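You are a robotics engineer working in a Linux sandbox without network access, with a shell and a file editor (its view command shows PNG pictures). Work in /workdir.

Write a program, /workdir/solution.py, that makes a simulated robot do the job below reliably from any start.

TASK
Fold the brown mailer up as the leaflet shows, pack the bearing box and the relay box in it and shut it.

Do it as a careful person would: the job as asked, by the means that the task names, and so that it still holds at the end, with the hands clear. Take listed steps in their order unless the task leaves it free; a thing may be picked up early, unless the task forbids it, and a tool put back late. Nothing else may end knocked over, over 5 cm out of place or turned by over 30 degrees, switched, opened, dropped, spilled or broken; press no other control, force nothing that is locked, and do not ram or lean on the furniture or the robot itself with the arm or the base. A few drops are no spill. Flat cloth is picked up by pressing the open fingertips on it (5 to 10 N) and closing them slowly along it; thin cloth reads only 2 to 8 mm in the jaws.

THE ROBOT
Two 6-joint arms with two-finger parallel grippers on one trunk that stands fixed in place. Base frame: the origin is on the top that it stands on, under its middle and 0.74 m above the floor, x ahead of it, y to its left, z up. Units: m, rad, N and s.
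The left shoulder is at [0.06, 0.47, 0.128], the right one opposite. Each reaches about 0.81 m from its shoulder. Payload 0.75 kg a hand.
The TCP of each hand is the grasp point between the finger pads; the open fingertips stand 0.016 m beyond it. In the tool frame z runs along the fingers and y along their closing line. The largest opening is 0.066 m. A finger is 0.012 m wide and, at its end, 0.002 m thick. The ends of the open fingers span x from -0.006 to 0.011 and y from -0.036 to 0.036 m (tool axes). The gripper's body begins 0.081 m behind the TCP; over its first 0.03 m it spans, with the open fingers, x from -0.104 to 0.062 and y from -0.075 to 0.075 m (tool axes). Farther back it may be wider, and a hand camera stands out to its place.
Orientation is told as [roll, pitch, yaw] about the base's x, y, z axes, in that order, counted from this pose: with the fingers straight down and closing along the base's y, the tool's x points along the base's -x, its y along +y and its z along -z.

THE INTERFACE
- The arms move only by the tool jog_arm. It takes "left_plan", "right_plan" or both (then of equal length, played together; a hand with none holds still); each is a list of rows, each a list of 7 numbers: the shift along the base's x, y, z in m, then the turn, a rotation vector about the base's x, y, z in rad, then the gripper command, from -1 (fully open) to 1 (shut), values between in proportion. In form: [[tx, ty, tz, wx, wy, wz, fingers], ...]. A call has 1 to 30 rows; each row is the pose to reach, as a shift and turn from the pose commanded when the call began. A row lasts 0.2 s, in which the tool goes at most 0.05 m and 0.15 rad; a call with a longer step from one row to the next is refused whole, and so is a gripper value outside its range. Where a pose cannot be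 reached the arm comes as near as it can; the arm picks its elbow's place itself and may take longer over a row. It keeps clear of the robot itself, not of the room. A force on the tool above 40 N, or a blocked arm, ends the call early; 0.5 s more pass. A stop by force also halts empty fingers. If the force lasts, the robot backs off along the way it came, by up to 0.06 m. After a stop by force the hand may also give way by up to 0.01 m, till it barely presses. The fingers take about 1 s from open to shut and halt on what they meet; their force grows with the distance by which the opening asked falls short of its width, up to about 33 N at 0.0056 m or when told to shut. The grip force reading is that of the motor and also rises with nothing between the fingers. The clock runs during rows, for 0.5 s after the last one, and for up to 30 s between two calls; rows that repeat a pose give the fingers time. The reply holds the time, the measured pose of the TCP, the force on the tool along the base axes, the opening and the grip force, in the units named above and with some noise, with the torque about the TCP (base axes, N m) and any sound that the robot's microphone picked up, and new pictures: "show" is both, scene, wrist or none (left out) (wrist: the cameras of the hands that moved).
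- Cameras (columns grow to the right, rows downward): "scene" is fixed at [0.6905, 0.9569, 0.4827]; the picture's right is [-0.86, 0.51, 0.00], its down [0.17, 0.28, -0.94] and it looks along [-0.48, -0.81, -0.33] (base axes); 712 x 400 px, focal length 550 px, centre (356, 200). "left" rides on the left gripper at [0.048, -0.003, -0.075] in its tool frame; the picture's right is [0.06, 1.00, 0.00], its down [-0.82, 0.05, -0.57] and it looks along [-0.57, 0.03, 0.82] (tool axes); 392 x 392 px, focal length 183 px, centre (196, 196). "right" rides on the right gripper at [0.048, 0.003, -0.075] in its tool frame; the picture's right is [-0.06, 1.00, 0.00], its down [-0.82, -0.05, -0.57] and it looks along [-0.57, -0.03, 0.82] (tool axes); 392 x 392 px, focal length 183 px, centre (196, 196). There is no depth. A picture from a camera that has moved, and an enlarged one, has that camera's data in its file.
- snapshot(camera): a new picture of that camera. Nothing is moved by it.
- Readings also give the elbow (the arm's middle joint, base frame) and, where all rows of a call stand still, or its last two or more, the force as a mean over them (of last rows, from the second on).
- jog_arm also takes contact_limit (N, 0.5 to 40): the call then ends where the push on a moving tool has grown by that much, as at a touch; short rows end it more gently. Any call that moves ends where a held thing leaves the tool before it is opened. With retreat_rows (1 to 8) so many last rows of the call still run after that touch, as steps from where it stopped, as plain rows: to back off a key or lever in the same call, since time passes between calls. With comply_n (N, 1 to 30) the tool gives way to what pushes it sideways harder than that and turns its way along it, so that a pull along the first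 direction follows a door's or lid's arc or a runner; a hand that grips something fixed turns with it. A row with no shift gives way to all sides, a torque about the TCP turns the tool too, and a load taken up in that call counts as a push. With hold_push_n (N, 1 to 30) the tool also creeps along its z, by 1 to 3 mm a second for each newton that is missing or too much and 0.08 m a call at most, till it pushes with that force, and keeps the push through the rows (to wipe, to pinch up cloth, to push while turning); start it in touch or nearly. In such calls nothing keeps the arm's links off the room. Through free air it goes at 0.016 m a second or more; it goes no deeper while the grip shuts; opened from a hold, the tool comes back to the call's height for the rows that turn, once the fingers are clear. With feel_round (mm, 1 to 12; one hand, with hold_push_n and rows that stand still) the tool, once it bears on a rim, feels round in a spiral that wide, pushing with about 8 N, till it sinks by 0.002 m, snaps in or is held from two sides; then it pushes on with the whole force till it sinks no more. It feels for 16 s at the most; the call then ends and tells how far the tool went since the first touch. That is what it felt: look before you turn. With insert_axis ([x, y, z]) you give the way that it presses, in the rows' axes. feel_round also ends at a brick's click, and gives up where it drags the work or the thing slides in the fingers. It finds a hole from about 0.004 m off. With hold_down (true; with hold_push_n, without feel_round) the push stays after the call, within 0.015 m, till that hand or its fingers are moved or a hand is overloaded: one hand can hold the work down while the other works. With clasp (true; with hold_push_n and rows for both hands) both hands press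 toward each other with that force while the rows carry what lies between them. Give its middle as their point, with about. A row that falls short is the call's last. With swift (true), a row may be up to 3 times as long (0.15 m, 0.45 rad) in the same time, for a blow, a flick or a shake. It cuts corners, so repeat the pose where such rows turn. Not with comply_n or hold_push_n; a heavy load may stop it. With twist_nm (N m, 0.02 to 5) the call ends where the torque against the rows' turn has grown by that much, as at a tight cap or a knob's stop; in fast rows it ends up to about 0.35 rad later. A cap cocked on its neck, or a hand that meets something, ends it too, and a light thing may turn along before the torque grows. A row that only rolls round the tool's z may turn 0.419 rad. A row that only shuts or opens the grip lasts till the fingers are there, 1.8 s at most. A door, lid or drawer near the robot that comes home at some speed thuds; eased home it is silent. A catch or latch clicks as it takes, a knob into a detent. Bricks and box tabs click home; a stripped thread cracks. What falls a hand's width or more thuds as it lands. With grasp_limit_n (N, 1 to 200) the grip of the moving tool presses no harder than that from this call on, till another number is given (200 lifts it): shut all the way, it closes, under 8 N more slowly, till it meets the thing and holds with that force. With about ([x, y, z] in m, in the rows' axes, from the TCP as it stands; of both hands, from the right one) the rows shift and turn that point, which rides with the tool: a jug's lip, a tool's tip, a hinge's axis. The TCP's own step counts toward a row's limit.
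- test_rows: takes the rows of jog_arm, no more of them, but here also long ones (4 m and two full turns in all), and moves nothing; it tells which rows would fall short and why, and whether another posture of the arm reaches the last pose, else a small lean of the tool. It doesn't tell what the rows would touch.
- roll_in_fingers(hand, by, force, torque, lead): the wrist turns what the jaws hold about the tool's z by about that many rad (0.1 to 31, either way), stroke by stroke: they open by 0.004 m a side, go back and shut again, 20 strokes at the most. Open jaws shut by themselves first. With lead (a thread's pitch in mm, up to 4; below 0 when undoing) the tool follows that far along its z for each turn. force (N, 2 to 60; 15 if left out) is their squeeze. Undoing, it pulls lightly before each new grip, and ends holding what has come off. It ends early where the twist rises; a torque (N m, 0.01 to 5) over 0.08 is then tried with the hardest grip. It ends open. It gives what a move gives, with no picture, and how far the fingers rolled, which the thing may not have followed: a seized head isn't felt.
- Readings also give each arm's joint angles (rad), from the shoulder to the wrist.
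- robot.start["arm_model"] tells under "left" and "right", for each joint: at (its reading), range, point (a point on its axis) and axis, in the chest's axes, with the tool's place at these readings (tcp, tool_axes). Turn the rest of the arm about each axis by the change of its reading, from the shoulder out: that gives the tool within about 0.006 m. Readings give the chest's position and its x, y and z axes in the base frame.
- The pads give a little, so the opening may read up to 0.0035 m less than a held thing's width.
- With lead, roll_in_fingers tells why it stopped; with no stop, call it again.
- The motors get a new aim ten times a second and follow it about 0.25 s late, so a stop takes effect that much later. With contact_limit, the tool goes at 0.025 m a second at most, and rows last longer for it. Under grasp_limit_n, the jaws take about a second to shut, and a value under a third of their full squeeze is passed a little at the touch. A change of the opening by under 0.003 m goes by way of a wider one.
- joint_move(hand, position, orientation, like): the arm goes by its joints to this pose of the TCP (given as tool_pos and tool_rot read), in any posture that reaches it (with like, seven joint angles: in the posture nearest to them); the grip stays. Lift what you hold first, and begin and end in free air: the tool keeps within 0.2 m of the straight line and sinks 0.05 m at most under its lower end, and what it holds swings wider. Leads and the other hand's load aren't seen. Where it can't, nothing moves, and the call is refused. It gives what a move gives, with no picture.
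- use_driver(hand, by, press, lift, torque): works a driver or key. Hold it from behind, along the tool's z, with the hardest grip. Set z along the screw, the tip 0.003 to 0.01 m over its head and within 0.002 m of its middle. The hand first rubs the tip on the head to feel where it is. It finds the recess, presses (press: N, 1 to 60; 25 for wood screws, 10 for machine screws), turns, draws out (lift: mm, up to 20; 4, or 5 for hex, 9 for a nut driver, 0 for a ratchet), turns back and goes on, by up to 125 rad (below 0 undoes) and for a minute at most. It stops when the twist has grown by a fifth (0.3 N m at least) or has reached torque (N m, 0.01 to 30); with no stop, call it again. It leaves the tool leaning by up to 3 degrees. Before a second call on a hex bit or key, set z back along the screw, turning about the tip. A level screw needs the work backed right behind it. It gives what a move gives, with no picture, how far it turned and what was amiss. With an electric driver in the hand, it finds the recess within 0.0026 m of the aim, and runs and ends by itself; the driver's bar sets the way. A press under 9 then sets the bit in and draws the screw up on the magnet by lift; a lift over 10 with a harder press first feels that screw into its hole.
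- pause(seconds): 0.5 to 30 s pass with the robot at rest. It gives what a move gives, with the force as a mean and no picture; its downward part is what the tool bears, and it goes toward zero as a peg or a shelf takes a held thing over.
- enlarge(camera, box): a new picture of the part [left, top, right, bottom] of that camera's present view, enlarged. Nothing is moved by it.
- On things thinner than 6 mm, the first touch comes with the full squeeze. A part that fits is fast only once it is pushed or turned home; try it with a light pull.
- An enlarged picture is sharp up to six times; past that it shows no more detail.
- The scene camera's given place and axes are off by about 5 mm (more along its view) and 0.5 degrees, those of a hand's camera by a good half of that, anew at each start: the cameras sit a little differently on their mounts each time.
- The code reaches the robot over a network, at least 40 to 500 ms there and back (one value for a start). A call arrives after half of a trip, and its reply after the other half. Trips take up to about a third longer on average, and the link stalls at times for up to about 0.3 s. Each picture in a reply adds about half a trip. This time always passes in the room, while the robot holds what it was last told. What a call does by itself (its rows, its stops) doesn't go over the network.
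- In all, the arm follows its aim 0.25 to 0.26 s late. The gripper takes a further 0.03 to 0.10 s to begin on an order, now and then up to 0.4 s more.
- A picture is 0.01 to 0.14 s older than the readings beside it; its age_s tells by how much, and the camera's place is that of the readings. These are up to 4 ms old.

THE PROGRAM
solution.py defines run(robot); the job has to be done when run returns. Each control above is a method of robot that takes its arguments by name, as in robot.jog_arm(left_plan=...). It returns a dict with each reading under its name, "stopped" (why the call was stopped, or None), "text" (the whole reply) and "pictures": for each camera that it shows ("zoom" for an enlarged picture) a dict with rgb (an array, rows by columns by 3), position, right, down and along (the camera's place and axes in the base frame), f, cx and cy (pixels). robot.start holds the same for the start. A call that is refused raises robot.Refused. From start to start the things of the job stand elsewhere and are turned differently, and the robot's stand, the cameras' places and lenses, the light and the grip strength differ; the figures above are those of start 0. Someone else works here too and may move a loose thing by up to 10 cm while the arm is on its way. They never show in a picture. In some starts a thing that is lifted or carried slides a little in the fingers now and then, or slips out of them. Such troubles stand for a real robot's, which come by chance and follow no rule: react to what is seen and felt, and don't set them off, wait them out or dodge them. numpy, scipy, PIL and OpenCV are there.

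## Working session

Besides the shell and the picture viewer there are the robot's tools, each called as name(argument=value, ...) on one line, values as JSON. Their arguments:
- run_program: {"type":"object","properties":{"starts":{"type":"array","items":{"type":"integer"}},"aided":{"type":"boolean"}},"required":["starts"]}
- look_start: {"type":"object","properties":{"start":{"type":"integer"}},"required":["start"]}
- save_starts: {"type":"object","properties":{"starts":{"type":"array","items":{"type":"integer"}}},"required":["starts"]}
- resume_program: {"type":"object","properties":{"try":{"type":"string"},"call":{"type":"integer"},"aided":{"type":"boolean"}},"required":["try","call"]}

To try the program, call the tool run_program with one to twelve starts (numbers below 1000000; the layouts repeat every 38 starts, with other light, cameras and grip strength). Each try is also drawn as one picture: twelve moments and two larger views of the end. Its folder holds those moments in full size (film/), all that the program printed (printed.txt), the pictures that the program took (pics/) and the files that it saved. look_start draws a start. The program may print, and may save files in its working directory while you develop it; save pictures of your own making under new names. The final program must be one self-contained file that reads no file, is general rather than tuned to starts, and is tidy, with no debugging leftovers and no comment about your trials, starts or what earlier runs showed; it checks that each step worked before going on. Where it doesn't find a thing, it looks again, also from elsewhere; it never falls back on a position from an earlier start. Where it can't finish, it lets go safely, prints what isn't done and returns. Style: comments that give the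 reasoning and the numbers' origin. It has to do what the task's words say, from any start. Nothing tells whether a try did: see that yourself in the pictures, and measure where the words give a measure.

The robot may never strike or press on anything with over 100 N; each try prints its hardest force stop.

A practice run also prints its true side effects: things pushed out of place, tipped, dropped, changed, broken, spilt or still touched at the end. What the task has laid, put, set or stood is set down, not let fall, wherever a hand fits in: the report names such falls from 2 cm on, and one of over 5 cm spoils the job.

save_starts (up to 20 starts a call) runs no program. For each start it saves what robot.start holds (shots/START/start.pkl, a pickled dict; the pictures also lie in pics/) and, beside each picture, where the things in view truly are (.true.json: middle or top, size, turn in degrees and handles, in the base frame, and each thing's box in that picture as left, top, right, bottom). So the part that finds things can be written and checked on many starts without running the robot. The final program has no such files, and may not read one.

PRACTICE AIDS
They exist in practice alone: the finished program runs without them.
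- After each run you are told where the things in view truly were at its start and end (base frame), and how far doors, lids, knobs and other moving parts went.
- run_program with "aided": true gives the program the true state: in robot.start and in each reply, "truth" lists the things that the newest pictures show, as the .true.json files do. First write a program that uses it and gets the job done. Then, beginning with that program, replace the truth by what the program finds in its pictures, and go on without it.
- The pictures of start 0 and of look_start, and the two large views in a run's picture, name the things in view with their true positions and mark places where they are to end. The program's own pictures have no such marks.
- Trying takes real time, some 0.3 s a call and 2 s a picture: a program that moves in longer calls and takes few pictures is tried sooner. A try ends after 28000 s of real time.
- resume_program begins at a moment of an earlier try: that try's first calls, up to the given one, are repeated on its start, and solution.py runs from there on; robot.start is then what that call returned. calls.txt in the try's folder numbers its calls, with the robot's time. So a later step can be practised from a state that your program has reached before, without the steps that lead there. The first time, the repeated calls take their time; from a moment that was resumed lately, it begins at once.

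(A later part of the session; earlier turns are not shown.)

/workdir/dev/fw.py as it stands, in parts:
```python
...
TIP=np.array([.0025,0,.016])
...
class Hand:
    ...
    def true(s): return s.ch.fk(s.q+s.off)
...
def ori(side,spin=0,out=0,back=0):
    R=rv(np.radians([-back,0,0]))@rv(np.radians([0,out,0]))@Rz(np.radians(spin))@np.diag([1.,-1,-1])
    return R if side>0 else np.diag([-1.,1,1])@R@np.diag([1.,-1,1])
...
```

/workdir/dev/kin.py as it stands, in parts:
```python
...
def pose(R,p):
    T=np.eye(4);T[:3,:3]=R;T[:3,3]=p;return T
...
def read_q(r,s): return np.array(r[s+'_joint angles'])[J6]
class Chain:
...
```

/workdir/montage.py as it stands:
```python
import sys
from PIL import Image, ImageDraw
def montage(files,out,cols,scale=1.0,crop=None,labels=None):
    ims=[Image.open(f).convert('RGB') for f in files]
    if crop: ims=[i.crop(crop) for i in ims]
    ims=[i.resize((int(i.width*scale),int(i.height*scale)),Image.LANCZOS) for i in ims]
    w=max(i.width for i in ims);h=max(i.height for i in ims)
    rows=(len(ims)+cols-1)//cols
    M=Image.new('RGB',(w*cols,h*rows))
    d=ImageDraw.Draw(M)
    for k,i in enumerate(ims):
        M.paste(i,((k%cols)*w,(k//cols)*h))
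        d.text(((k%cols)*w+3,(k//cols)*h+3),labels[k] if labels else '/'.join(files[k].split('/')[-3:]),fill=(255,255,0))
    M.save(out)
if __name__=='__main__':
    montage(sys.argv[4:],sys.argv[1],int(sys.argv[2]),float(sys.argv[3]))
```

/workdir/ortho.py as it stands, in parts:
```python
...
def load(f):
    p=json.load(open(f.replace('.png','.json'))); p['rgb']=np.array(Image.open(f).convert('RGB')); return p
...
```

run_program(starts=[0,1,2,3,4,5], aided=true)

```text
start 0: the program ran to its end; ended at 27 s after 9 calls; force stops 0; side effects: none; picture: runs/062_start0/film.png
truly, at the start (base frame, m): brown mailer middle [0.187, 0.027, 0.002], turned 105.0 degrees; bearing box middle [0.061, -0.309, 0.008], turned -130.0 degrees; brown mailer inside top [0.183, 0.026, 0.003], turned 105.0 degrees; relay box middle [0.101, 0.284, 0.009], turned -1.0 degrees; brown mailer left front ear middle [0.295, -0.061, 0.002], turned to -0.0 degrees (shut 90.0, open 0.0); brown mailer left wall top middle [0.227, -0.124, 0.002], turned to 0.0 degrees (shut 90.0, open 0.0); brown mailer left outer wall middle [0.219, -0.092, 0.002], turned to -0.0 degrees (shut 90.0, open 0.0); brown mailer left inner wall middle [0.236, -0.155, 0.002], turned to 0.0 degrees (shut 90.0, open 0.0); brown mailer front wall middle [0.267, 0.049, 0.002], turned to 0.0 degrees (shut 90.0, open 0.0); brown mailer left back ear middle [0.137, -0.104, 0.002], turned to 0.0 degrees (shut 90.0, open 0.0); brown mailer right front ear middle [0.236, 0.158, 0.002], turned to -0.0 degrees (shut 90.0, open 0.0); brown mailer right outer wall middle [0.155, 0.146, 0.002], turned to -0.0 degrees (shut 90.0, open 0.0); brown mailer back wall middle [0.106, 0.005, 0.002],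 turned to -0.0 degrees (shut 90.0, open 0.0); brown mailer right wall top middle [0.146, 0.177, 0.002], turned to 0.0 degrees (shut 90.0, open 0.0); brown mailer right inner wall middle [0.138, 0.209, 0.002], turned to 0.0 degrees (shut 90.0, open 0.0); brown mailer left lid wing middle [0.053, -0.116, 0.002], turned to 0.0 degrees (shut 90.0, open 0.0)
truly, at the end (base frame, m): brown mailer middle [0.187, 0.027, 0.002], turned 105.0 degrees; bearing box middle [0.061, -0.309, 0.008], turned -130.0 degrees; brown mailer inside top [0.183, 0.026, 0.003], turned 105.0 degrees; relay box middle [0.101, 0.284, 0.009], turned -1.0 degrees; brown mailer left front ear middle [0.295, -0.061, 0.002], turned to -0.0 degrees (shut 90.0, open 0.0); brown mailer left wall top middle [0.227, -0.124, 0.002], turned to 0.0 degrees (shut 90.0, open 0.0); brown mailer left outer wall middle [0.219, -0.092, 0.002], turned to -0.0 degrees (shut 90.0, open 0.0); brown mailer left inner wall middle [0.236, -0.155, 0.002], turned to 0.0 degrees (shut 90.0, open 0.0); brown mailer front wall middle [0.267, 0.049, 0.002], turned to 0.0 degrees (shut 90.0, open 0.0); brown mailer right front ear middle [0.236, 0.158, 0.002], turned to -0.0 degrees (shut 90.0, open 0.0); brown mailer left back ear middle [0.137, -0.104, 0.002], turned to 0.0 degrees (shut 90.0, open 0.0); brown mailer right outer wall middle [0.155, 0.146, 0.002], turned to -0.0 degrees (shut 90.0, open 0.0); brown mailer right wall top middle [0.146, 0.177, 0.002], turned to 0.0 degrees (shut 90.0, open 0.0); brown mailer back wall middle [0.106, 0.005, 0.002], turned to -0.0 degrees (shut 90.0, open 0.0); brown mailer right inner wall middle [0.138, 0.209, 0.002], turned to 0.0 degrees (shut 90.0, open 0.0); brown mailer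 left lid wing middle [0.053, -0.116, 0.002], turned to 0.0 degrees (shut 90.0, open 0.0)
truly, parts that move: brown mailer left front ear turns from 90 (shut) to 0 (open) degrees: -0 at the start, -0 to -0 on the way, -0 at the end; brown mailer left wall top turns from 90 (shut) to 0 (open) degrees: 0 at the start, 0 to 0 on the way, 0 at the end; brown mailer left outer wall turns from 90 (shut) to 0 (open) degrees: -0 at the start, -0 to -0 on the way, -0 at the end; brown mailer left inner wall turns from 90 (shut) to 0 (open) degrees: 0 at the start, 0 to 0 on the way, 0 at the end; brown mailer front wall turns from 90 (shut) to 0 (open) degrees: 0 at the start, 0 to 0 on the way, 0 at the end; brown mailer left back ear turns from 90 (shut) to 0 (open) degrees: 0 at the start, 0 to 0 on the way, 0 at the end; brown mailer right front ear turns from 90 (shut) to 0 (open) degrees: -0 at the start, -0 to -0 on the way, -0 at the end; brown mailer right outer wall turns from 90 (shut) to 0 (open) degrees: -0 at the start, -0 to -0 on the way, -0 at the end
1797988841.841016
1797988864.881672
1797988865.588635
1797988866.2489827
1797988867.3693798 (400, 712, 3) ['stopped', 'text', '2.22 times; it has an f, cx and cy of its own', 'truth', 'pictures']
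1797988867.94902 (400, 712, 3)
1797988868.4329317 (392, 392, 3)

start 1: the program ran to its end; ended at 27 s after 9 calls; force stops 0; side effects: none; picture: runs/062_start1/film.png
truly, at the start (base frame, m): brown mailer middle [0.226, 0.013, 0.002], turned 75.0 degrees; bearing box middle [0.128, -0.266, 0.008], turned -114.0 degrees; brown mailer inside top [0.223, 0.014, 0.003], turned 75.0 degrees; relay box middle [0.174, 0.254, 0.009], turned -109.0 degrees; brown mailer left front ear middle [0.276, -0.119, 0.002], turned to -0.0 degrees (shut 90.0, open 0.0); brown mailer right inner wall middle [0.276, 0.194, 0.002], turned to 0.0 degrees (shut 90.0, open 0.0); brown mailer right wall top middle [0.267, 0.163, 0.002], turned to 0.0 degrees (shut 90.0, open 0.0); brown mailer right front ear middle [0.336, 0.101, 0.002], turned to -0.0 degrees (shut 90.0, open 0.0); brown mailer front wall middle [0.307, -0.009, 0.002], turned to 0.0 degrees (shut 90.0, open 0.0); brown mailer right outer wall middle [0.259, 0.131, 0.002], turned to -0.0 degrees (shut 90.0, open 0.0); brown mailer left outer wall middle [0.194, -0.106, 0.002], turned to -0.0 degrees (shut 90.0, open 0.0); brown mailer left wall top middle [0.185, -0.138, 0.002], turned to 0.0 degrees (shut 90.0, open 0.0); brown mailer left inner wall middle [0.177, -0.169, 0.002], turned to 0.0 degrees (shut 90.0, open 0.0); brown mailer right back ear middle [0.177, 0.144, 0.002], turned to 0.0 degrees (shut 90.0, open 0.0); brown mailer left back ear middle [0.117, -0.075, 0.002], turned to 0.0 degrees (shut 90.0, open 0.0); brown mailer back wall middle [0.146, 0.035, 0.002], turned to -0.0 degrees (shut 90.0, open 0.0)
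truly, at the end (base frame, m): brown mailer middle [0.226, 0.013, 0.002], turned 75.0 degrees; bearing box middle [0.128, -0.266, 0.008], turned -114.0 degrees; brown mailer inside top [0.223, 0.014, 0.003], turned 75.0 degrees; relay box middle [0.174, 0.254, 0.009], turned -109.0 degrees; brown mailer left front ear middle [0.276, -0.119, 0.002], turned to -0.0 degrees (shut 90.0, open 0.0); brown mailer right inner wall middle [0.276, 0.194, 0.002], turned to 0.0 degrees (shut 90.0, open 0.0); brown mailer right wall top middle [0.267, 0.163, 0.002], turned to 0.0 degrees (shut 90.0, open 0.0); brown mailer right front ear middle [0.336, 0.101, 0.002], turned to -0.0 degrees (shut 90.0, open 0.0); brown mailer front wall middle [0.307, -0.009, 0.002], turned to 0.0 degrees (shut 90.0, open 0.0); brown mailer right outer wall middle [0.259, 0.131, 0.002], turned to -0.0 degrees (shut 90.0, open 0.0); brown mailer left outer wall middle [0.194, -0.106, 0.002], turned to -0.0 degrees (shut 90.0, open 0.0); brown mailer left wall top middle [0.185, -0.138, 0.002], turned to 0.0 degrees (shut 90.0, open 0.0); brown mailer left inner wall middle [0.177, -0.169, 0.002], turned to 0.0 degrees (shut 90.0, open 0.0); brown mailer right back ear middle [0.177, 0.144, 0.002], turned to 0.0 degrees (shut 90.0, open 0.0); brown mailer left back ear middle [0.117, -0.075, 0.002], turned to 0.0 degrees (shut 90.0, open 0.0); brown mailer back wall middle [0.146, 0.035, 0.002], turned to -0.0 degrees (shut 90.0, open 0.0)
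truly, parts that move: brown mailer left front ear turns from 90 (shut) to 0 (open) degrees: -0 at the start, -0 to -0 on the way, -0 at the end; brown mailer right inner wall turns from 90 (shut) to 0 (open) degrees: 0 at the start, 0 to 0 on the way, 0 at the end; brown mailer right wall top turns from 90 (shut) to 0 (open) degrees: 0 at the start, 0 to 0 on the way, 0 at the end; brown mailer right front ear turns from 90 (shut) to 0 (open) degrees: -0 at the start, -0 to -0 on the way, -0 at the end; brown mailer front wall turns from 90 (shut) to 0 (open) degrees: 0 at the start, 0 to 0 on the way, 0 at the end; brown mailer right outer wall turns from 90 (shut) to 0 (open) degrees: -0 at the start, -0 to -0 on the way, -0 at the end; brown mailer left outer wall turns from 90 (shut) to 0 (open) degrees: -0 at the start, -0 to -0 on the way, -0 at the end; brown mailer left wall top turns from 90 (shut) to 0 (open) degrees: 0 at the start, 0 to 0 on the way, 0 at the end
1797988841.6638541
1797988866.8233526
1797988867.6199496
1797988868.4140859
1797988869.571745 (400, 712, 3) ['stopped', 'text', '2.22 times; it has an f, cx and cy of its own', 'truth', 'pictures']
1797988870.3002422 (400, 712, 3)
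1797988870.8985264 (392, 392, 3)

start 2: the program ran to its end; ended at 30 s after 9 calls; force stops 0; side effects: none; picture: runs/062_start2/film.png
truly, at the start (base frame, m): brown mailer middle [0.16, -0.004, 0.002], turned 99.0 degrees; bearing box middle [0.03, -0.255, 0.008], turned -55.0 degrees; brown mailer inside top [0.156, -0.004, 0.003], turned 99.0 degrees; relay box middle [0.026, 0.191, 0.009], turned -130.0 degrees; brown mailer left front ear middle [0.259, -0.103, 0.002], turned to -0.0 degrees (shut 90.0, open 0.0); brown mailer left inner wall middle [0.189, -0.189, 0.002], turned to 0.0 degrees (shut 90.0, open 0.0); brown mailer left wall top middle [0.184, -0.158, 0.002], turned to 0.0 degrees (shut 90.0, open 0.0); brown mailer left outer wall middle [0.179, -0.125, 0.002], turned to -0.0 degrees (shut 90.0, open 0.0); brown mailer front wall middle [0.242, 0.009, 0.002], turned to 0.0 degrees (shut 90.0, open 0.0); brown mailer right front ear middle [0.223, 0.122, 0.002], turned to -0.0 degrees (shut 90.0, open 0.0); brown mailer left back ear middle [0.097, -0.129, 0.002], turned to 0.0 degrees (shut 90.0, open 0.0); brown mailer right outer wall middle [0.14, 0.118, 0.002], turned to -0.0 degrees (shut 90.0, open 0.0); brown mailer right wall top middle [0.135, 0.15, 0.002], turned to 0.0 degrees (shut 90.0, open 0.0); brown mailer right inner wall middle [0.13, 0.182, 0.002], turned to 0.0 degrees (shut 90.0, open 0.0); brown mailer back wall middle [0.077, -0.017, 0.002], turned to -0.0 degrees (shut 90.0, open 0.0); brown mailer left lid wing middle [0.012, -0.132, 0.002], turned to 0.0 degrees (shut 90.0, open 0.0)
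truly, at the end (base frame, m): brown mailer middle [0.16, -0.004, 0.002], turned 99.0 degrees; bearing box middle [0.03, -0.255, 0.008], turned -55.0 degrees; brown mailer inside top [0.156, -0.004, 0.003], turned 99.0 degrees; relay box middle [0.026, 0.191, 0.009], turned -130.0 degrees; brown mailer left front ear middle [0.259, -0.103, 0.002], turned to -0.0 degrees (shut 90.0, open 0.0); brown mailer left inner wall middle [0.189, -0.189, 0.002], turned to 0.0 degrees (shut 90.0, open 0.0); brown mailer left wall top middle [0.184, -0.158, 0.002], turned to 0.0 degrees (shut 90.0, open 0.0); brown mailer left outer wall middle [0.179, -0.125, 0.002], turned to -0.0 degrees (shut 90.0, open 0.0); brown mailer front wall middle [0.242, 0.009, 0.002], turned to 0.0 degrees (shut 90.0, open 0.0); brown mailer right front ear middle [0.223, 0.122, 0.002], turned to -0.0 degrees (shut 90.0, open 0.0); brown mailer left back ear middle [0.097, -0.129, 0.002], turned to 0.0 degrees (shut 90.0, open 0.0); brown mailer right outer wall middle [0.14, 0.118, 0.002], turned to -0.0 degrees (shut 90.0, open 0.0); brown mailer right wall top middle [0.135, 0.15, 0.002], turned to 0.0 degrees (shut 90.0, open 0.0); brown mailer right inner wall middle [0.13, 0.182, 0.002], turned to 0.0 degrees (shut 90.0, open 0.0); brown mailer back wall middle [0.077, -0.017, 0.002], turned to -0.0 degrees (shut 90.0, open 0.0); brown mailer left lid wing middle [0.012, -0.132, 0.002], turned to 0.0 degrees (shut 90.0, open 0.0)
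truly, parts that move: brown mailer left front ear turns from 90 (shut) to 0 (open) degrees: -0 at the start, -0 to -0 on the way, -0 at the end; brown mailer left inner wall turns from 90 (shut) to 0 (open) degrees: 0 at the start, 0 to 0 on the way, 0 at the end; brown mailer left wall top turns from 90 (shut) to 0 (open) degrees: 0 at the start, 0 to 0 on the way, 0 at the end; brown mailer left outer wall turns from 90 (shut) to 0 (open) degrees: -0 at the start, -0 to -0 on the way, -0 at the end; brown mailer front wall turns from 90 (shut) to 0 (open) degrees: 0 at the start, 0 to 0 on the way, 0 at the end; brown mailer right front ear turns from 90 (shut) to 0 (open) degrees: -0 at the start, -0 to -0 on the way, -0 at the end; brown mailer left back ear turns from 90 (shut) to 0 (open) degrees: 0 at the start, 0 to 0 on the way, 0 at the end; brown mailer right outer wall turns from 90 (shut) to 0 (open) degrees: -0 at the start, -0 to -0 on the way, -0 at the end
1797988862.4925628
1797988888.1885338
1797988889.1652753
1797988890.3374734
1797988891.7253425 (400, 712, 3) ['stopped', 'text', '2.22 times; it has an f, cx and cy of its own', 'truth', 'pictures']
1797988892.8771763 (400, 712, 3)
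1797988893.8374934 (392, 392, 3)

start 3: the program ran to its end; ended at 30 s after 9 calls; force stops 0; side effects: none; picture: runs/062_start3/film.png
truly, at the start (base frame, m): brown mailer middle [0.159, 0.022, 0.002], turned 65.0 degrees; bearing box middle [0.108, -0.353, 0.008], turned 156.0 degrees; brown mailer inside top [0.156, 0.024, 0.003], turned 65.0 degrees; relay box middle [0.088, 0.279, 0.009], turned -35.0 degrees; brown mailer right front ear middle [0.282, 0.091, 0.002], turned to -0.0 degrees (shut 90.0, open 0.0); brown mailer right wall top middle [0.225, 0.164, 0.002], turned to 0.0 degrees (shut 90.0, open 0.0); brown mailer right inner wall middle [0.239, 0.193, 0.002], turned to 0.0 degrees (shut 90.0, open 0.0); brown mailer right outer wall middle [0.211, 0.134, 0.002], turned to -0.0 degrees (shut 90.0, open 0.0); brown mailer front wall middle [0.235, -0.013, 0.002], turned to 0.0 degrees (shut 90.0, open 0.0); brown mailer right back ear middle [0.133, 0.16, 0.002], turned to 0.0 degrees (shut 90.0, open 0.0); brown mailer left front ear middle [0.186, -0.115, 0.002], turned to -0.0 degrees (shut 90.0, open 0.0); brown mailer back wall middle [0.084, 0.058, 0.002], turned to -0.0 degrees (shut 90.0, open 0.0); brown mailer right lid wing middle [0.053, 0.186, 0.002], turned to 0.0 degrees (shut 90.0, open 0.0); brown mailer left outer wall middle [0.107, -0.089, 0.002], turned to -0.0 degrees (shut 90.0, open 0.0); brown mailer left wall top middle [0.094, -0.119, 0.002], turned to 0.0 degrees (shut 90.0, open 0.0); brown mailer left inner wall middle [0.08, -0.148, 0.002], turned to 0.0 degrees (shut 90.0, open 0.0)
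truly, at the end (base frame, m): brown mailer middle [0.159, 0.022, 0.002], turned 65.0 degrees; bearing box middle [0.108, -0.353, 0.008], turned 156.0 degrees; brown mailer inside top [0.156, 0.024, 0.003], turned 65.0 degrees; relay box middle [0.088, 0.279, 0.009], turned -35.0 degrees; brown mailer right front ear middle [0.282, 0.091, 0.002], turned to -0.0 degrees (shut 90.0, open 0.0); brown mailer right wall top middle [0.225, 0.164, 0.002], turned to 0.0 degrees (shut 90.0, open 0.0); brown mailer right inner wall middle [0.239, 0.193, 0.002], turned to 0.0 degrees (shut 90.0, open 0.0); brown mailer right outer wall middle [0.211, 0.134, 0.002], turned to -0.0 degrees (shut 90.0, open 0.0); brown mailer front wall middle [0.235, -0.013, 0.002], turned to 0.0 degrees (shut 90.0, open 0.0); brown mailer right back ear middle [0.133, 0.16, 0.002], turned to 0.0 degrees (shut 90.0, open 0.0); brown mailer left front ear middle [0.186, -0.115, 0.002], turned to -0.0 degrees (shut 90.0, open 0.0); brown mailer back wall middle [0.084, 0.058, 0.002], turned to -0.0 degrees (shut 90.0, open 0.0); brown mailer left outer wall middle [0.107, -0.089, 0.002], turned to -0.0 degrees (shut 90.0, open 0.0); brown mailer right lid wing middle [0.053, 0.186, 0.002], turned to 0.0 degrees (shut 90.0, open 0.0); brown mailer left wall top middle [0.094, -0.119, 0.002], turned to 0.0 degrees (shut 90.0, open 0.0); brown mailer left inner wall middle [0.08, -0.148, 0.002], turned to 0.0 degrees (shut 90.0, open 0.0)
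truly, parts that move: brown mailer right front ear turns from 90 (shut) to 0 (open) degrees: -0 at the start, -0 to -0 on the way, -0 at the end; brown mailer right wall top turns from 90 (shut) to 0 (open) degrees: 0 at the start, 0 to 0 on the way, 0 at the end; brown mailer right inner wall turns from 90 (shut) to 0 (open) degrees: 0 at the start, 0 to 0 on the way, 0 at the end; brown mailer right outer wall turns from 90 (shut) to 0 (open) degrees: -0 at the start, -0 to -0 on the way, -0 at the end; brown mailer front wall turns from 90 (shut) to 0 (open) degrees: 0 at the start, 0 to 0 on the way, 0 at the end; brown mailer right back ear turns from 90 (shut) to 0 (open) degrees: 0 at the start, 0 to 0 on the way, 0 at the end; brown mailer left front ear turns from 90 (shut) to 0 (open) degrees: -0 at the start, -0 to -0 on the way, -0 at the end; brown mailer back wall turns from 90 (shut) to 0 (open) degrees: -0 at the start, -0 to -0 on the way, -0 at the end
1797988840.9143014
1797988866.1959422
1797988867.2213764
1797988868.5470047
1797988869.9025488 (400, 712, 3) ['stopped', 'text', '2.22 times; it has an f, cx and cy of its own', 'truth', 'pictures']
1797988871.1944048 (400, 712, 3)
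1797988872.0396376 (392, 392, 3)

start 4: the program ran to its end; ended at 28 s after 9 calls; force stops 0; side effects: none; picture: runs/062_start4/film.png
truly, at the start (base frame, m): brown mailer middle [0.229, -0.033, 0.002], turned 63.0 degrees; bearing box middle [0.037, -0.208, 0.008], turned 58.0 degrees; brown mailer inside top [0.225, -0.032, 0.003], turned 63.0 degrees; relay box middle [0.18, 0.291, 0.009], turned -88.0 degrees; brown mailer front wall middle [0.303, -0.071, 0.002], turned to 0.0 degrees (shut 90.0, open 0.0); brown mailer right inner wall middle [0.314, 0.135, 0.002], turned to 0.0 degrees (shut 90.0, open 0.0); brown mailer right wall top middle [0.299, 0.106, 0.002], turned to 0.0 degrees (shut 90.0, open 0.0); brown mailer left front ear middle [0.251, -0.172, 0.002], turned to -0.0 degrees (shut 90.0, open 0.0); brown mailer right outer wall middle [0.284, 0.076, 0.002], turned to -0.0 degrees (shut 90.0, open 0.0); brown mailer right front ear middle [0.354, 0.031, 0.002], turned to -0.0 degrees (shut 90.0, open 0.0); brown mailer right back ear middle [0.207, 0.105, 0.002], turned to 0.0 degrees (shut 90.0, open 0.0); brown mailer left outer wall middle [0.173, -0.143, 0.002], turned to -0.0 degrees (shut 90.0, open 0.0); brown mailer left wall top middle [0.159, -0.172, 0.002], turned to 0.0 degrees (shut 90.0, open 0.0); brown mailer left inner wall middle [0.144, -0.201, 0.002], turned to 0.0 degrees (shut 90.0, open 0.0); brown mailer right lid wing middle [0.128, 0.134, 0.002], turned to 0.0 degrees (shut 90.0, open 0.0); brown mailer back wall middle [0.154, 0.004, 0.002], turned to -0.0 degrees (shut 90.0, open 0.0)
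truly, at the end (base frame, m): brown mailer middle [0.229, -0.033, 0.002], turned 63.0 degrees; bearing box middle [0.037, -0.208, 0.008], turned 58.0 degrees; brown mailer inside top [0.225, -0.032, 0.003], turned 63.0 degrees; relay box middle [0.18, 0.291, 0.009], turned -88.0 degrees; brown mailer front wall middle [0.303, -0.071, 0.002], turned to 0.0 degrees (shut 90.0, open 0.0); brown mailer right inner wall middle [0.314, 0.135, 0.002], turned to 0.0 degrees (shut 90.0, open 0.0); brown mailer right wall top middle [0.299, 0.106, 0.002], turned to 0.0 degrees (shut 90.0, open 0.0); brown mailer right outer wall middle [0.284, 0.076, 0.002], turned to -0.0 degrees (shut 90.0, open 0.0); brown mailer left front ear middle [0.251, -0.172, 0.002], turned to -0.0 degrees (shut 90.0, open 0.0); brown mailer right front ear middle [0.354, 0.031, 0.002], turned to -0.0 degrees (shut 90.0, open 0.0); brown mailer right back ear middle [0.207, 0.105, 0.002], turned to 0.0 degrees (shut 90.0, open 0.0); brown mailer left outer wall middle [0.173, -0.143, 0.002], turned to -0.0 degrees (shut 90.0, open 0.0); brown mailer left wall top middle [0.159, -0.172, 0.002], turned to 0.0 degrees (shut 90.0, open 0.0); brown mailer left inner wall middle [0.144, -0.201, 0.002], turned to 0.0 degrees (shut 90.0, open 0.0); brown mailer right lid wing middle [0.128, 0.134, 0.002], turned to 0.0 degrees (shut 90.0, open 0.0); brown mailer back wall middle [0.154, 0.004, 0.002], turned to -0.0 degrees (shut 90.0, open 0.0)
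truly, parts that move: brown mailer front wall turns from 90 (shut) to 0 (open) degrees: 0 at the start, 0 to 0 on the way, 0 at the end; brown mailer right inner wall turns from 90 (shut) to 0 (open) degrees: 0 at the start, 0 to 0 on the way, 0 at the end; brown mailer right wall top turns from 90 (shut) to 0 (open) degrees: 0 at the start, 0 to 0 on the way, 0 at the end; brown mailer left front ear turns from 90 (shut) to 0 (open) degrees: -0 at the start, -0 to -0 on the way, -0 at the end; brown mailer right outer wall turns from 90 (shut) to 0 (open) degrees: -0 at the start, -0 to -0 on the way, -0 at the end; brown mailer right front ear turns from 90 (shut) to 0 (open) degrees: -0 at the start, -0 to -0 on the way, -0 at the end; brown mailer right back ear turns from 90 (shut) to 0 (open) degrees: 0 at the start, 0 to 0 on the way, 0 at the end; brown mailer left outer wall turns from 90 (shut) to 0 (open) degrees: -0 at the start, -0 to -0 on the way, -0 at the end
1797988841.256291
1797988865.7195592
1797988866.5459983
1797988867.4750998
1797988868.6371386 (400, 712, 3) ['stopped', 'text', '2.22 times; it has an f, cx and cy of its own', 'truth', 'pictures']
1797988869.5520158 (400, 712, 3)
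1797988870.1891587 (392, 392, 3)

start 5: the program ran to its end; ended at 27 s after 9 calls; force stops 0; side effects: none; picture: runs/062_start5/film.png
truly, at the start (base frame, m): brown mailer middle [0.142, -0.005, 0.002], turned -95.0 degrees; bearing box middle [0.232, 0.26, 0.008], turned -59.0 degrees; brown mailer inside top [0.146, -0.005, 0.003], turned -95.0 degrees; relay box middle [0.235, -0.252, 0.009], turned 166.0 degrees; brown mailer right lid wing middle [0.298, -0.123, 0.002], turned to 0.0 degrees (shut 90.0, open 0.0); leaflet middle [0.513, -0.084, 0.133], turned -98.0 degrees; brown mailer lid middle [0.307, -0.02, 0.002], turned to -0.0 degrees (shut 90.0, open 0.0); brown mailer right back ear middle [0.214, -0.126, 0.002], turned to 0.0 degrees (shut 90.0, open 0.0); brown mailer tuck flap middle [0.385, -0.027, 0.002], turned to -0.0 degrees (shut 90.0, open 0.0); brown mailer back wall middle [0.226, -0.013, 0.002], turned to -0.0 degrees (shut 90.0, open 0.0); brown mailer left lid wing middle [0.317, 0.083, 0.002], turned to 0.0 degrees (shut 90.0, open 0.0); brown mailer right outer wall middle [0.131, -0.128, 0.002], turned to -0.0 degrees (shut 90.0, open 0.0); brown mailer right wall top middle [0.128, -0.16, 0.002], turned to 0.0 degrees (shut 90.0, open 0.0); brown mailer left back ear middle [0.234, 0.101, 0.002], turned to 0.0 degrees (shut 90.0, open 0.0); brown mailer right inner wall middle [0.125, -0.192, 0.002], turned to 0.0 degrees (shut 90.0, open 0.0); brown mailer left wall top middle [0.156, 0.15, 0.002], turned to 0.0 degrees (shut 90.0, open 0.0)
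truly, at the end (base frame, m): brown mailer middle [0.142, -0.005, 0.002], turned -95.0 degrees; bearing box middle [0.232, 0.26, 0.008], turned -59.0 degrees; brown mailer inside top [0.146, -0.005, 0.003], turned -95.0 degrees; relay box middle [0.235, -0.252, 0.009], turned 166.0 degrees; brown mailer right lid wing middle [0.298, -0.123, 0.002], turned to 0.0 degrees (shut 90.0, open 0.0); leaflet middle [0.513, -0.084, 0.133], turned -98.0 degrees; brown mailer lid middle [0.307, -0.02, 0.002], turned to -0.0 degrees (shut 90.0, open 0.0); brown mailer right back ear middle [0.214, -0.126, 0.002], turned to 0.0 degrees (shut 90.0, open 0.0); brown mailer tuck flap middle [0.385, -0.027, 0.002], turned to -0.0 degrees (shut 90.0, open 0.0); brown mailer back wall middle [0.226, -0.013, 0.002], turned to -0.0 degrees (shut 90.0, open 0.0); brown mailer left lid wing middle [0.317, 0.083, 0.002], turned to 0.0 degrees (shut 90.0, open 0.0); brown mailer right outer wall middle [0.131, -0.128, 0.002], turned to -0.0 degrees (shut 90.0, open 0.0); brown mailer left back ear middle [0.234, 0.101, 0.002], turned to 0.0 degrees (shut 90.0, open 0.0); brown mailer right wall top middle [0.128, -0.16, 0.002], turned to 0.0 degrees (shut 90.0, open 0.0); brown mailer right inner wall middle [0.125, -0.192, 0.002], turned to 0.0 degrees (shut 90.0, open 0.0); brown mailer left wall top middle [0.156, 0.15, 0.002], turned to 0.0 degrees (shut 90.0, open 0.0)
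truly, parts that move: brown mailer right lid wing turns from 90 (shut) to 0 (open) degrees: 0 at the start, 0 to 0 on the way, 0 at the end; brown mailer lid turns from 90 (shut) to 0 (open) degrees: -0 at the start, -0 to -0 on the way, -0 at the end; brown mailer right back ear turns from 90 (shut) to 0 (open) degrees: 0 at the start, 0 to 0 on the way, 0 at the end; brown mailer tuck flap turns from 90 (shut) to 0 (open) degrees: -0 at the start, -0 to -0 on the way, -0 at the end; brown mailer back wall turns from 90 (shut) to 0 (open) degrees: -0 at the start, -0 to -0 on the way, -0 at the end; brown mailer left lid wing turns from 90 (shut) to 0 (open) degrees: 0 at the start, 0 to 0 on the way, 0 at the end; brown mailer right outer wall turns from 90 (shut) to 0 (open) degrees: -0 at the start, -0 to -0 on the way, -0 at the end; brown mailer right wall top turns from 90 (shut) to 0 (open) degrees: 0 at the start, 0 to 0 on the way, 0 at the end
1797988860.9380813
1797988885.830206
1797988886.5391543
1797988887.2954655
1797988888.1722488 (400, 712, 3) ['stopped', 'text', '2.22 times; it has an f, cx and cy of its own', 'truth', 'pictures']
1797988888.9323068 (400, 712, 3)
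1797988889.4604137 (392, 392, 3)
```

```bash
cd /workdir; for d in $(ls -d runs/* | tail -6); do echo $d; cat $d/printed.txt | cut -c7-100 | tr '\n' ' '; echo; done
```

```text
runs/062_start0
8841.841016 8864.881672 8865.588635 8866.2489827 8867.3693798 (400, 712, 3) ['stopped', 'text', '2.22 times; it has an f, cx and cy of its own' 8867.94902 (400, 712, 3) 8868.4329317 (392, 392, 3) 
runs/062_start1
8841.6638541 8866.8233526 8867.6199496 8868.4140859 8869.571745 (400, 712, 3) ['stopped', 'text', '2.22 times; it has an f, cx and cy of its own', 8870.3002422 (400, 712, 3) 8870.8985264 (392, 392, 3) 
runs/062_start2
8862.4925628 8888.1885338 8889.1652753 8890.3374734 8891.7253425 (400, 712, 3) ['stopped', 'text', '2.22 times; it has an f, cx and cy of its own' 8892.8771763 (400, 712, 3) 8893.8374934 (392, 392, 3) 
runs/062_start3
8840.9143014 8866.1959422 8867.2213764 8868.5470047 8869.9025488 (400, 712, 3) ['stopped', 'text', '2.22 times; it has an f, cx and cy of its own' 8871.1944048 (400, 712, 3) 8872.0396376 (392, 392, 3) 
runs/062_start4
8841.256291 8865.7195592 8866.5459983 8867.4750998 8868.6371386 (400, 712, 3) ['stopped', 'text', '2.22 times; it has an f, cx and cy of its own' 8869.5520158 (400, 712, 3) 8870.1891587 (392, 392, 3) 
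runs/062_start5
8860.9380813 8885.830206 8886.5391543 8887.2954655 8888.1722488 (400, 712, 3) ['stopped', 'text', '2.22 times; it has an f, cx and cy of its own' 8888.9323068 (400, 712, 3) 8889.4604137 (392, 392, 3) 
```

```bash
cd /workdir && python3 - <<'E'
import json,glob,numpy as np
for i in range(20):
    T={}
    for f in glob.glob(f'shots/{i}/pics/*.true.json')+glob.glob(f'shots/{i}/*.true.json'):
        d=json.load(open(f))
        for t in (d if isinstance(d,list) else d.get('things',d)): T[t['name']]=t
    m=T['brown mailer'];a=np.radians(m['yaw']);R=np.array([[np.cos(a),np.sin(a)],[-np.sin(a),np.cos(a)]])
    print(i,np.round(m['centre'][:2],3),m['yaw'],[(k[:7],(np.array(t['centre'][:2])*1e3).round().astype(int).tolist()) for k,t in T.items() if not k.startswith('brown')], (R@(np.array(T['leaflet']['centre'][:2])-m['centre'][:2])*1e3).round() if 'leaflet' in T else '')
    if i==14: print(T.get('leaflet'))
E
python3 montage.py pics/m1.png 2 1.2 shots/5/pics/000_scene.png shots/14/pics/000_scene.png
```

```text
0 [0.187 0.027] 105.0 [('bearing', [61, -309]), ('relay b', [101, 284])] 
1 [0.226 0.013] 75.0 [('bearing', [128, -266]), ('relay b', [174, 254])] 
2 [ 0.16  -0.004] 99.0 [('bearing', [30, -255]), ('relay b', [26, 191])] 
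3 [0.159 0.022] 65.0 [('bearing', [108, -353]), ('relay b', [88, 279])] 
4 [ 0.229 -0.033] 63.0 [('bearing', [37, -208]), ('relay b', [180, 291])] 
5 [ 0.142 -0.005] -95.0 [('bearing', [232, 260]), ('relay b', [235, -252]), ('leaflet', [513, -84])] [ 46. 376.]
6 [0.221 0.021] 107.0 [('bearing', [142, -189]), ('relay b', [14, 255])] 
7 [ 0.238 -0.049] 91.0 [('bearing', [104, -296]), ('relay b', [88, 269])] 
8 [ 0.195 -0.059] 77.0 [('bearing', [26, -217]), ('relay b', [277, 245])] 
9 [ 0.178 -0.018] 53.0 [('bearing', [105, -254]), ('relay b', [-6, 265])] 
10 [ 0.227 -0.049] 66.0 [('bearing', [148, -353]), ('relay b', [131, 211])] 
11 [0.231 0.036] 68.0 [('bearing', [304, -328]), ('relay b', [202, 380])] 
12 [ 0.24  -0.014] 106.0 [('bearing', [84, -242]), ('relay b', [71, 168])] 
13 [ 0.205 -0.042] 61.0 [('bearing', [98, -265]), ('relay b', [2, 208])] 
14 [0.123 0.017] -96.0 [('bearing', [250, 202]), ('relay b', [191, -227]), ('leaflet', [493, -61])] [ 39. 376.]
{'name': 'leaflet', 'centre': [0.493, -0.061, 0.133], 'size': [0.42, 0.193, 0.265], 'yaw': -100.0, 'tilt': 0, 'foot_top_z': [0.0, 0.265], 'box': [0, 137, 182, 392]}
15 [ 0.168 -0.023] 90.0 [('bearing', [31, -185]), ('relay b', [49, 185])] 
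16 [ 0.236 -0.043] 66.0 [('bearing', [94, -321]), ('relay b', [11, 209])] 
17 [ 0.244 -0.031] 78.0 [('bearing', [63, -206]), ('relay b', [130, 192])] 
18 [0.132 0.017] 103.0 [('bearing', [0, -206]), ('relay b', [6, 328])] 
19 [0.183 0.042] 96.0 [('bearing', [32, -220]), ('relay b', [49, 230])] 
```

View /workdir/pics/m1.png

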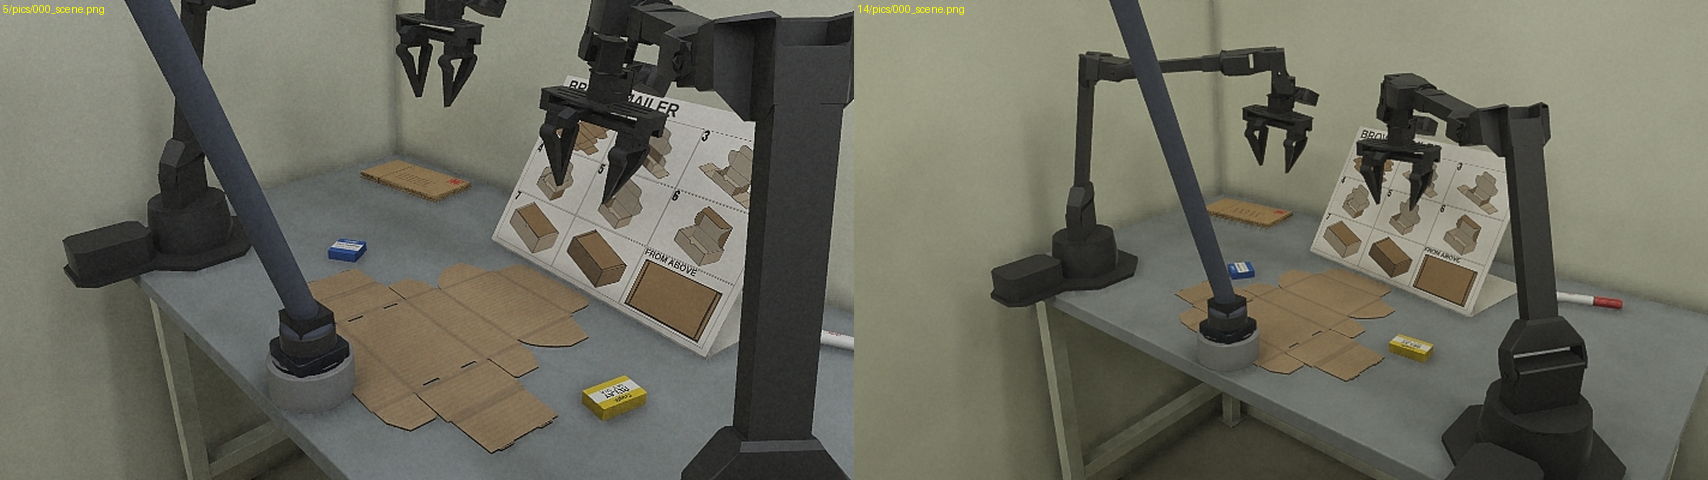

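```bash
cd /workdir/dev && python3 - <<'E'
from fw import *
st=pickle.load(open('../shots/15/start.pkl','rb'))
ch=Chain(st,'right');print(ch.range.round(2).tolist());q0=read_q(st,'right')
T,P,A=ch.fk(q0,True);print((P*1e3).round(), T[:3,3]*1e3)
for tilt in(0,-15,-30):
  print('tilt',tilt)
  for z in(3,40,100,170,250):
    row=[]
    for r in(127,160,190,220,250,280,320):
        R=Rz(np.pi/2)@ori(-1,0,tilt,0);p=np.array([.06,-.47+r*1e-3,z*1e-3]);q=ch.ik(pose(R,p-R@TIP),q0);row.append('%5.2f/%4.2f/%4.2f'%(q[1],q[2],q[4]))
    print('%3d'%z,*row)
E
```

```text
[[-3.05, 3.05], [-1.82, 1.22], [0.03, 3.11], [-3.05, 3.05], [-1.83, 2.2], [-3.05, 3.05]]
[[  60. -470.   80.]
 [  60. -470.  128.]
 [ 138. -402.  416.]
 [ 289. -270.  409.]
 [ 364. -205.  406.]
 [ 363. -206.  301.]] [ 362.6 -206.8  206.2]
tilt 0
  3 -0.51/2.81/0.84 -0.36/2.71/0.79 -0.25/2.62/0.77 -0.15/2.52/0.77 -0.06/2.42/0.78  0.02/2.31/0.81  0.13/2.17/0.85
 40 -0.64/2.73/1.05 -0.49/2.64/0.99 -0.37/2.56/0.95 -0.26/2.46/0.94 -0.16/2.37/0.94 -0.07/2.26/0.95  0.05/2.12/0.97
100 -0.75/2.57/1.33 -0.61/2.49/1.26 -0.49/2.42/1.21 -0.38/2.34/1.18 -0.27/2.25/1.17 -0.17/2.15/1.17 -0.05/2.01/1.18
170 -0.79/2.35/1.58 -0.66/2.28/1.52 -0.55/2.22/1.47 -0.44/2.14/1.44 -0.34/2.06/1.42 -0.24/1.97/1.41 -0.11/1.84/1.41
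250 -0.75/2.06/1.83 -0.64/2.00/1.78 -0.54/1.94/1.74 -0.44/1.88/1.71 -0.35/1.80/1.69 -0.25/1.71/1.68 -0.12/1.58/1.68
tilt -15
  3 -0.25/2.66/1.00 -0.14/2.55/1.00 -0.05/2.44/1.01  0.03/2.34/1.03  0.11/2.23/1.06  0.19/2.11/1.10  0.29/1.95/1.16
 40 -0.37/2.59/1.18 -0.25/2.49/1.17 -0.15/2.39/1.16 -0.06/2.29/1.18  0.03/2.18/1.20  0.11/2.07/1.22  0.22/1.91/1.27
100 -0.51/2.46/1.45 -0.38/2.37/1.42 -0.28/2.28/1.40 -0.18/2.18/1.40 -0.08/2.08/1.41  0.01/1.97/1.42  0.13/1.81/1.46
170 -0.57/2.26/1.72 -0.45/2.18/1.68 -0.35/2.10/1.66 -0.25/2.01/1.65 -0.15/1.91/1.65 -0.05/1.80/1.66  0.07/1.65/1.68
250 -0.57/1.99/1.98 -0.46/1.92/1.95 -0.36/1.84/1.93 -0.26/1.75/1.91 -0.17/1.66/1.91 -0.07/1.55/1.92  0.07/1.39/1.95
tilt -30
  3 -0.01/2.51/1.17  0.08/2.39/1.20  0.15/2.28/1.24  0.22/2.16/1.28  0.30/2.04/1.32  0.37/1.92/1.38  0.47/1.74/1.45
 40 -0.13/2.46/1.33 -0.03/2.35/1.35  0.05/2.24/1.37  0.13/2.13/1.40  0.22/2.01/1.44  0.30/1.89/1.48  0.41/1.71/1.55
100 -0.28/2.36/1.58 -0.17/2.25/1.58 -0.07/2.15/1.59  0.02/2.04/1.60  0.11/1.93/1.63  0.20/1.80/1.67  0.32/1.62/1.72
170 -0.37/2.19/1.85 -0.26/2.09/1.83 -0.16/2.00/1.83 -0.07/1.89/1.84  0.03/1.78/1.86  0.13/1.66/1.88  0.26/1.47/1.94
250 -0.40/1.95/2.12 -0.29/1.85/2.11 -0.20/1.76/2.10 -0.10/1.66/2.11  0.00/1.54/2.12  0.10/1.42/2.15  0.25/1.22/2.20
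```

```bash
cd /workdir && grep -h '!!' runs/*/out.txt runs/*/printed.txt | sed 's/^ *!! [0-9]* //' | cut -c1-420 | sort | uniq -c | sort -rn | awk '{k=substr($0,9,45); if(!(k in s)){s[k]=1;print}}' | head -14; grep -v '^ *{' runs/044*/out.txt | cut -c1-170 | sed -n '1,200p' | grep -v 'beside\|MARK' | sed -n '14,50p'
```

```text
     14 ['hardest press of base, trunk or arm so far: 41 N']
     12 None ['stops so far: 1, the hardest at 40 N']
      3 ['stopped in row 4 (left hand): the held thing left the tool; the commanded pose is now the measured one']
      2 stopped in row 3 (right hand): the force on the tool passed its limit at 40 N (the readings are from after the stop); the commanded pose is now the measured one []
      2 ['stopped in row 3 (left hand): the force on the tool passed its limit at 40 N (the readings are from after the stop); the commanded pose is now the measured one']
      2 ['heard: thud']
      2 ['heard: click, click']
      1 stopped in row 5 (right hand): the force on the tool passed its limit at 40 N (the readings are from after the stop); the commanded pose is now the measured one []
      1 stopped in row 4 (right hand): the arm was blocked (upper arm on something outside); the commanded pose is now the measured one []
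      1 stopped in row 4 (left hand): the force on the tool passed its limit at 40 N (the readings are from after the stop); the commanded pose is now the measured one ['stops so far: 1, the hardest at 40 N', 'stopped in row 4 (left hand): the force on the tool passed its limit at 40 N (the readings are from after the stop); the commanded pose is now the measured one']
      1 stopped in row 2 (right hand): the force on the tool passed its limit at 40 N (the readings are from after the stop); the commanded pose is now the measured one []
      1 stopped in row 2 (right hand): the arm was blocked; the commanded pose is now the measured one []
      1 ['the right upper arm leant on something, up to 7 N', 'hardest press of base, trunk or arm so far: 41 N']
      1 ['stopped in row 7 (left hand): the force on the tool passed its limit at 40 N (the readings are from after the stop); the commanded pose is now the measured one']
101 off -[103.   78.7  80. ] aim[102  79  79] F[-1  0 -7] w40 | bear+=94 bear-=92 fear+=86 front=88 inner+=17 inner-=14 | M [1 1] 0 t0
103 ear grip -[127.7 -54.7  32.9] aim[130 -55  35] F[-1 -2  5] w2 | bear+=94 bear-=92 fear+=86 front=89 inner+=17 inner-=14 | M [0 0] 0 t0
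105 spun -[ 54.6 -39.4  36.4] aim[ 52 -41  36] F[16  8  0] w2 | bear+=93 bear-=92 fear+=86 fear-=155 front=85 inner+=17 inner-=14 | M [0 2] -1 t1
109 ear -[ 89.9 -16.8  80.5] aim[ 90 -17  83] F[-1  0 -7] w30 | bear+=93 bear-=92 fear+=86 fear-=89 front=87 inner+=17 inner-=14 | M [0 1] 0 t0
113 grip +[ 44.4 -53.2  35.5] aim[ 45 -54  35] F[-1 -1  5] w2 | bear+=93 bear-=92 fear+=86 fear-=89 front=88 inner+=17 inner-=14 | M [0 1] 0 t0
114 out +[  47.  -185.8   37.7] aim[  47 -185   36] F[10 10 -1] w2 | bear+=93 bear-=92 fear+=86 fear-=89 front=90 inner+=17 | M [   7 -131] -4 t0
116 grip -[90.9 89.5 25.7] aim[90 90 27] F[1 0 4] w2 | bear-=89 fear+=86 fear-=89 front=90 inner-=14 | M [-1 -1] 1 t1
117 raise +[ 49.4 -49.2  30.6] aim[ 44 -49  35] F[ -4 -11  -3] w3 -[91.9 76.  38.7] aim[90 76 42] F[15 10 -2] w2 | back=16 bear+=93 bear-=90 fear+=86 fear-=89 front=92 | 
118 raise +[51.7 30.6 35.6] aim[44 39 35] F[ -7 -15   2] w2 -[ 90.6 140.   44.1] aim[ 90 141  46] F[1 4 4] w2 | back=39 bear+=93 bear-=88 fear+=86 fear-=89 front=92 inner
119 raise +[51.9 61.8 35.3] aim[45 73 35] F[ -6 -13   3] w2 -[ 89.7 154.2  45.6] aim[ 90 154  37] F[17 10 13] w2 | back=60 bear+=93 bear-=89 fear+=86 fear-=89 front=92 in
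120 crank -[89.7 26.3 32.9] aim[90 27 37] F[14 14 18] w2 +[ 45.6 -49.8  35.2] aim[ 45 -50  35] F[-3 -6 -1] w2 | back=92 bear+=93 bear-=88 fear+=86 fear-=89 front=92 inner
121 clamp -[89.3 26.2 32.9] aim[90 26 33] F[13  9 24] w2 +[ 45.8 -50.   35.2] aim[ 46 -50  35] F[-9 -5  0] w2 | back=92 bear+=93 bear-=88 fear+=86 fear-=89 front=92 inner
122 off +[169.3 -19.2  79.2] aim[170 -20  80] F[-3 -1 -2] w40 | back=92 bear-=88 fear+=86 fear-=89 inner+=17 inner-=14 | M [1 1] 1 t0
125 lid back +[ 50.  94. 134.] aim[ 50  99 134] F[-13  -8   2] w0 | back=92 bear+=93 bear-=88 fear-=89 front=89 inner-=14 lid=-32 | M [2 3] 2 t0
126 off +[150.8 -10.7 147. ] aim[150 -10 150] F[-12  -7   2] w30 | back=92 bear+=93 bear-=88 fear+=86 fear-=89 front=89 inner-=14 lid=-13 | M [2 3] 2 t0
131 arc +[ 64.8  -6.5 101.4] aim[ 62  -5 101] F[13  6 -2] w40 | back=92 bear-=88 fear+=89 fear-=89 inner+=36 lid=-13 outer+=89 top+=10 | M [ 1 -1] -1 t0
133 off +[169.8  -5.4 119.1] aim[168  -5 121] F[-11  -6  -1] w40 | back=92 bear-=88 fear-=89 front=89 inner+=18 inner-=14 outer+=48 | M [ 1 -1] -1 t0
137 in +[95.9 -4.7 77.6] aim[95 -3 78] F[10  4  0] w20 | back=92 bear+=93 bear-=88 fear+=89 fear-=89 inner+=20 outer+=89 | M [0 0] 0 t0
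138 in +[87.9 -6.1 76. ] aim[85 -3 77] F[15  6  1] w19 | back=92 bear+=93 bear-=88 fear+=92 fear-=89 inner+=34 outer+=90 top+=13 wing+=-3 | M [ 0 -1] 0 t0
139 in +[80.8 -7.4 74. ] aim[78 -3 73] F[14  5  2] w24 | back=92 bear+=93 bear-=88 fear+=93 fear-=89 inner+=40 outer+=90 top+=28 wing+=-3 | M [ 0 -1] 0 t0
140 in +[75.5 -7.8 70.8] aim[74 -3 66] F[14  5  6] w30 | back=92 bear+=93 bear-=89 fear+=93 fear-=89 inner+=44 outer+=90 top+=39 wing+=-4 | M [ 0 -1] 0 t0
141 in +[68.5 -8.  66.2] aim[70 -3 60] F[12  3  8] w28 | back=92 bear+=94 bear-=89 fear+=93 fear-=89 inner+=49 outer+=90 top+=47 | M [ 0 -1] 0 t0
142 in +[60.7 -6.9 55.3] aim[62 -3 50] F[11  4  4] w36 | bear+=94 bear-=90 fear+=94 fear-=89 front=89 inner+=58 outer+=90 top+=56 | M [ 0 -1] 0 t0
144 down +[58.6 -5.7 43.1] aim[60 -3 38] F[10  4  2] w37 | back=91 bear+=94 bear-=90 fear+=94 fear-=89 front=89 inner+=71 outer+=90 top+=59 | M [ 0 -1] 0 t0
  !! 145 ['stopped in row 4 (left hand): the held thing left the tool; the commanded pose is now the measured one']
145 down +[68.5 -5.4 36. ] aim[69 -5 36] F[12  4  4] w30 | back=91 bear+=95 bear-=90 fear+=94 fear-=89 front=89 inner+=87 outer+=87 top+=59 | M [ 0 -1] 0 t0
  !! 146 ['stopped in row 4 (left hand): the held thing left the tool; the commanded pose is now the measured one']
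146 down +[77.8 -4.8 28.1] aim[78 -5 28] F[3 3 0] w18 | back=91 bear+=89 bear-=89 fear+=90 fear-=89 front=88 inner+=108 outer+=89 top+=59 | M [-1 -2] -1 t0
147 down +[83.1 -1.9 28.5] aim[83 -3 28] F[-11  -4  -4] w15 | back=91 bear+=89 bear-=88 fear+=89 fear-=89 front=88 inner+=115 inner-=14 outer+=89 top+=56 | M [0 0] 0 t0
```

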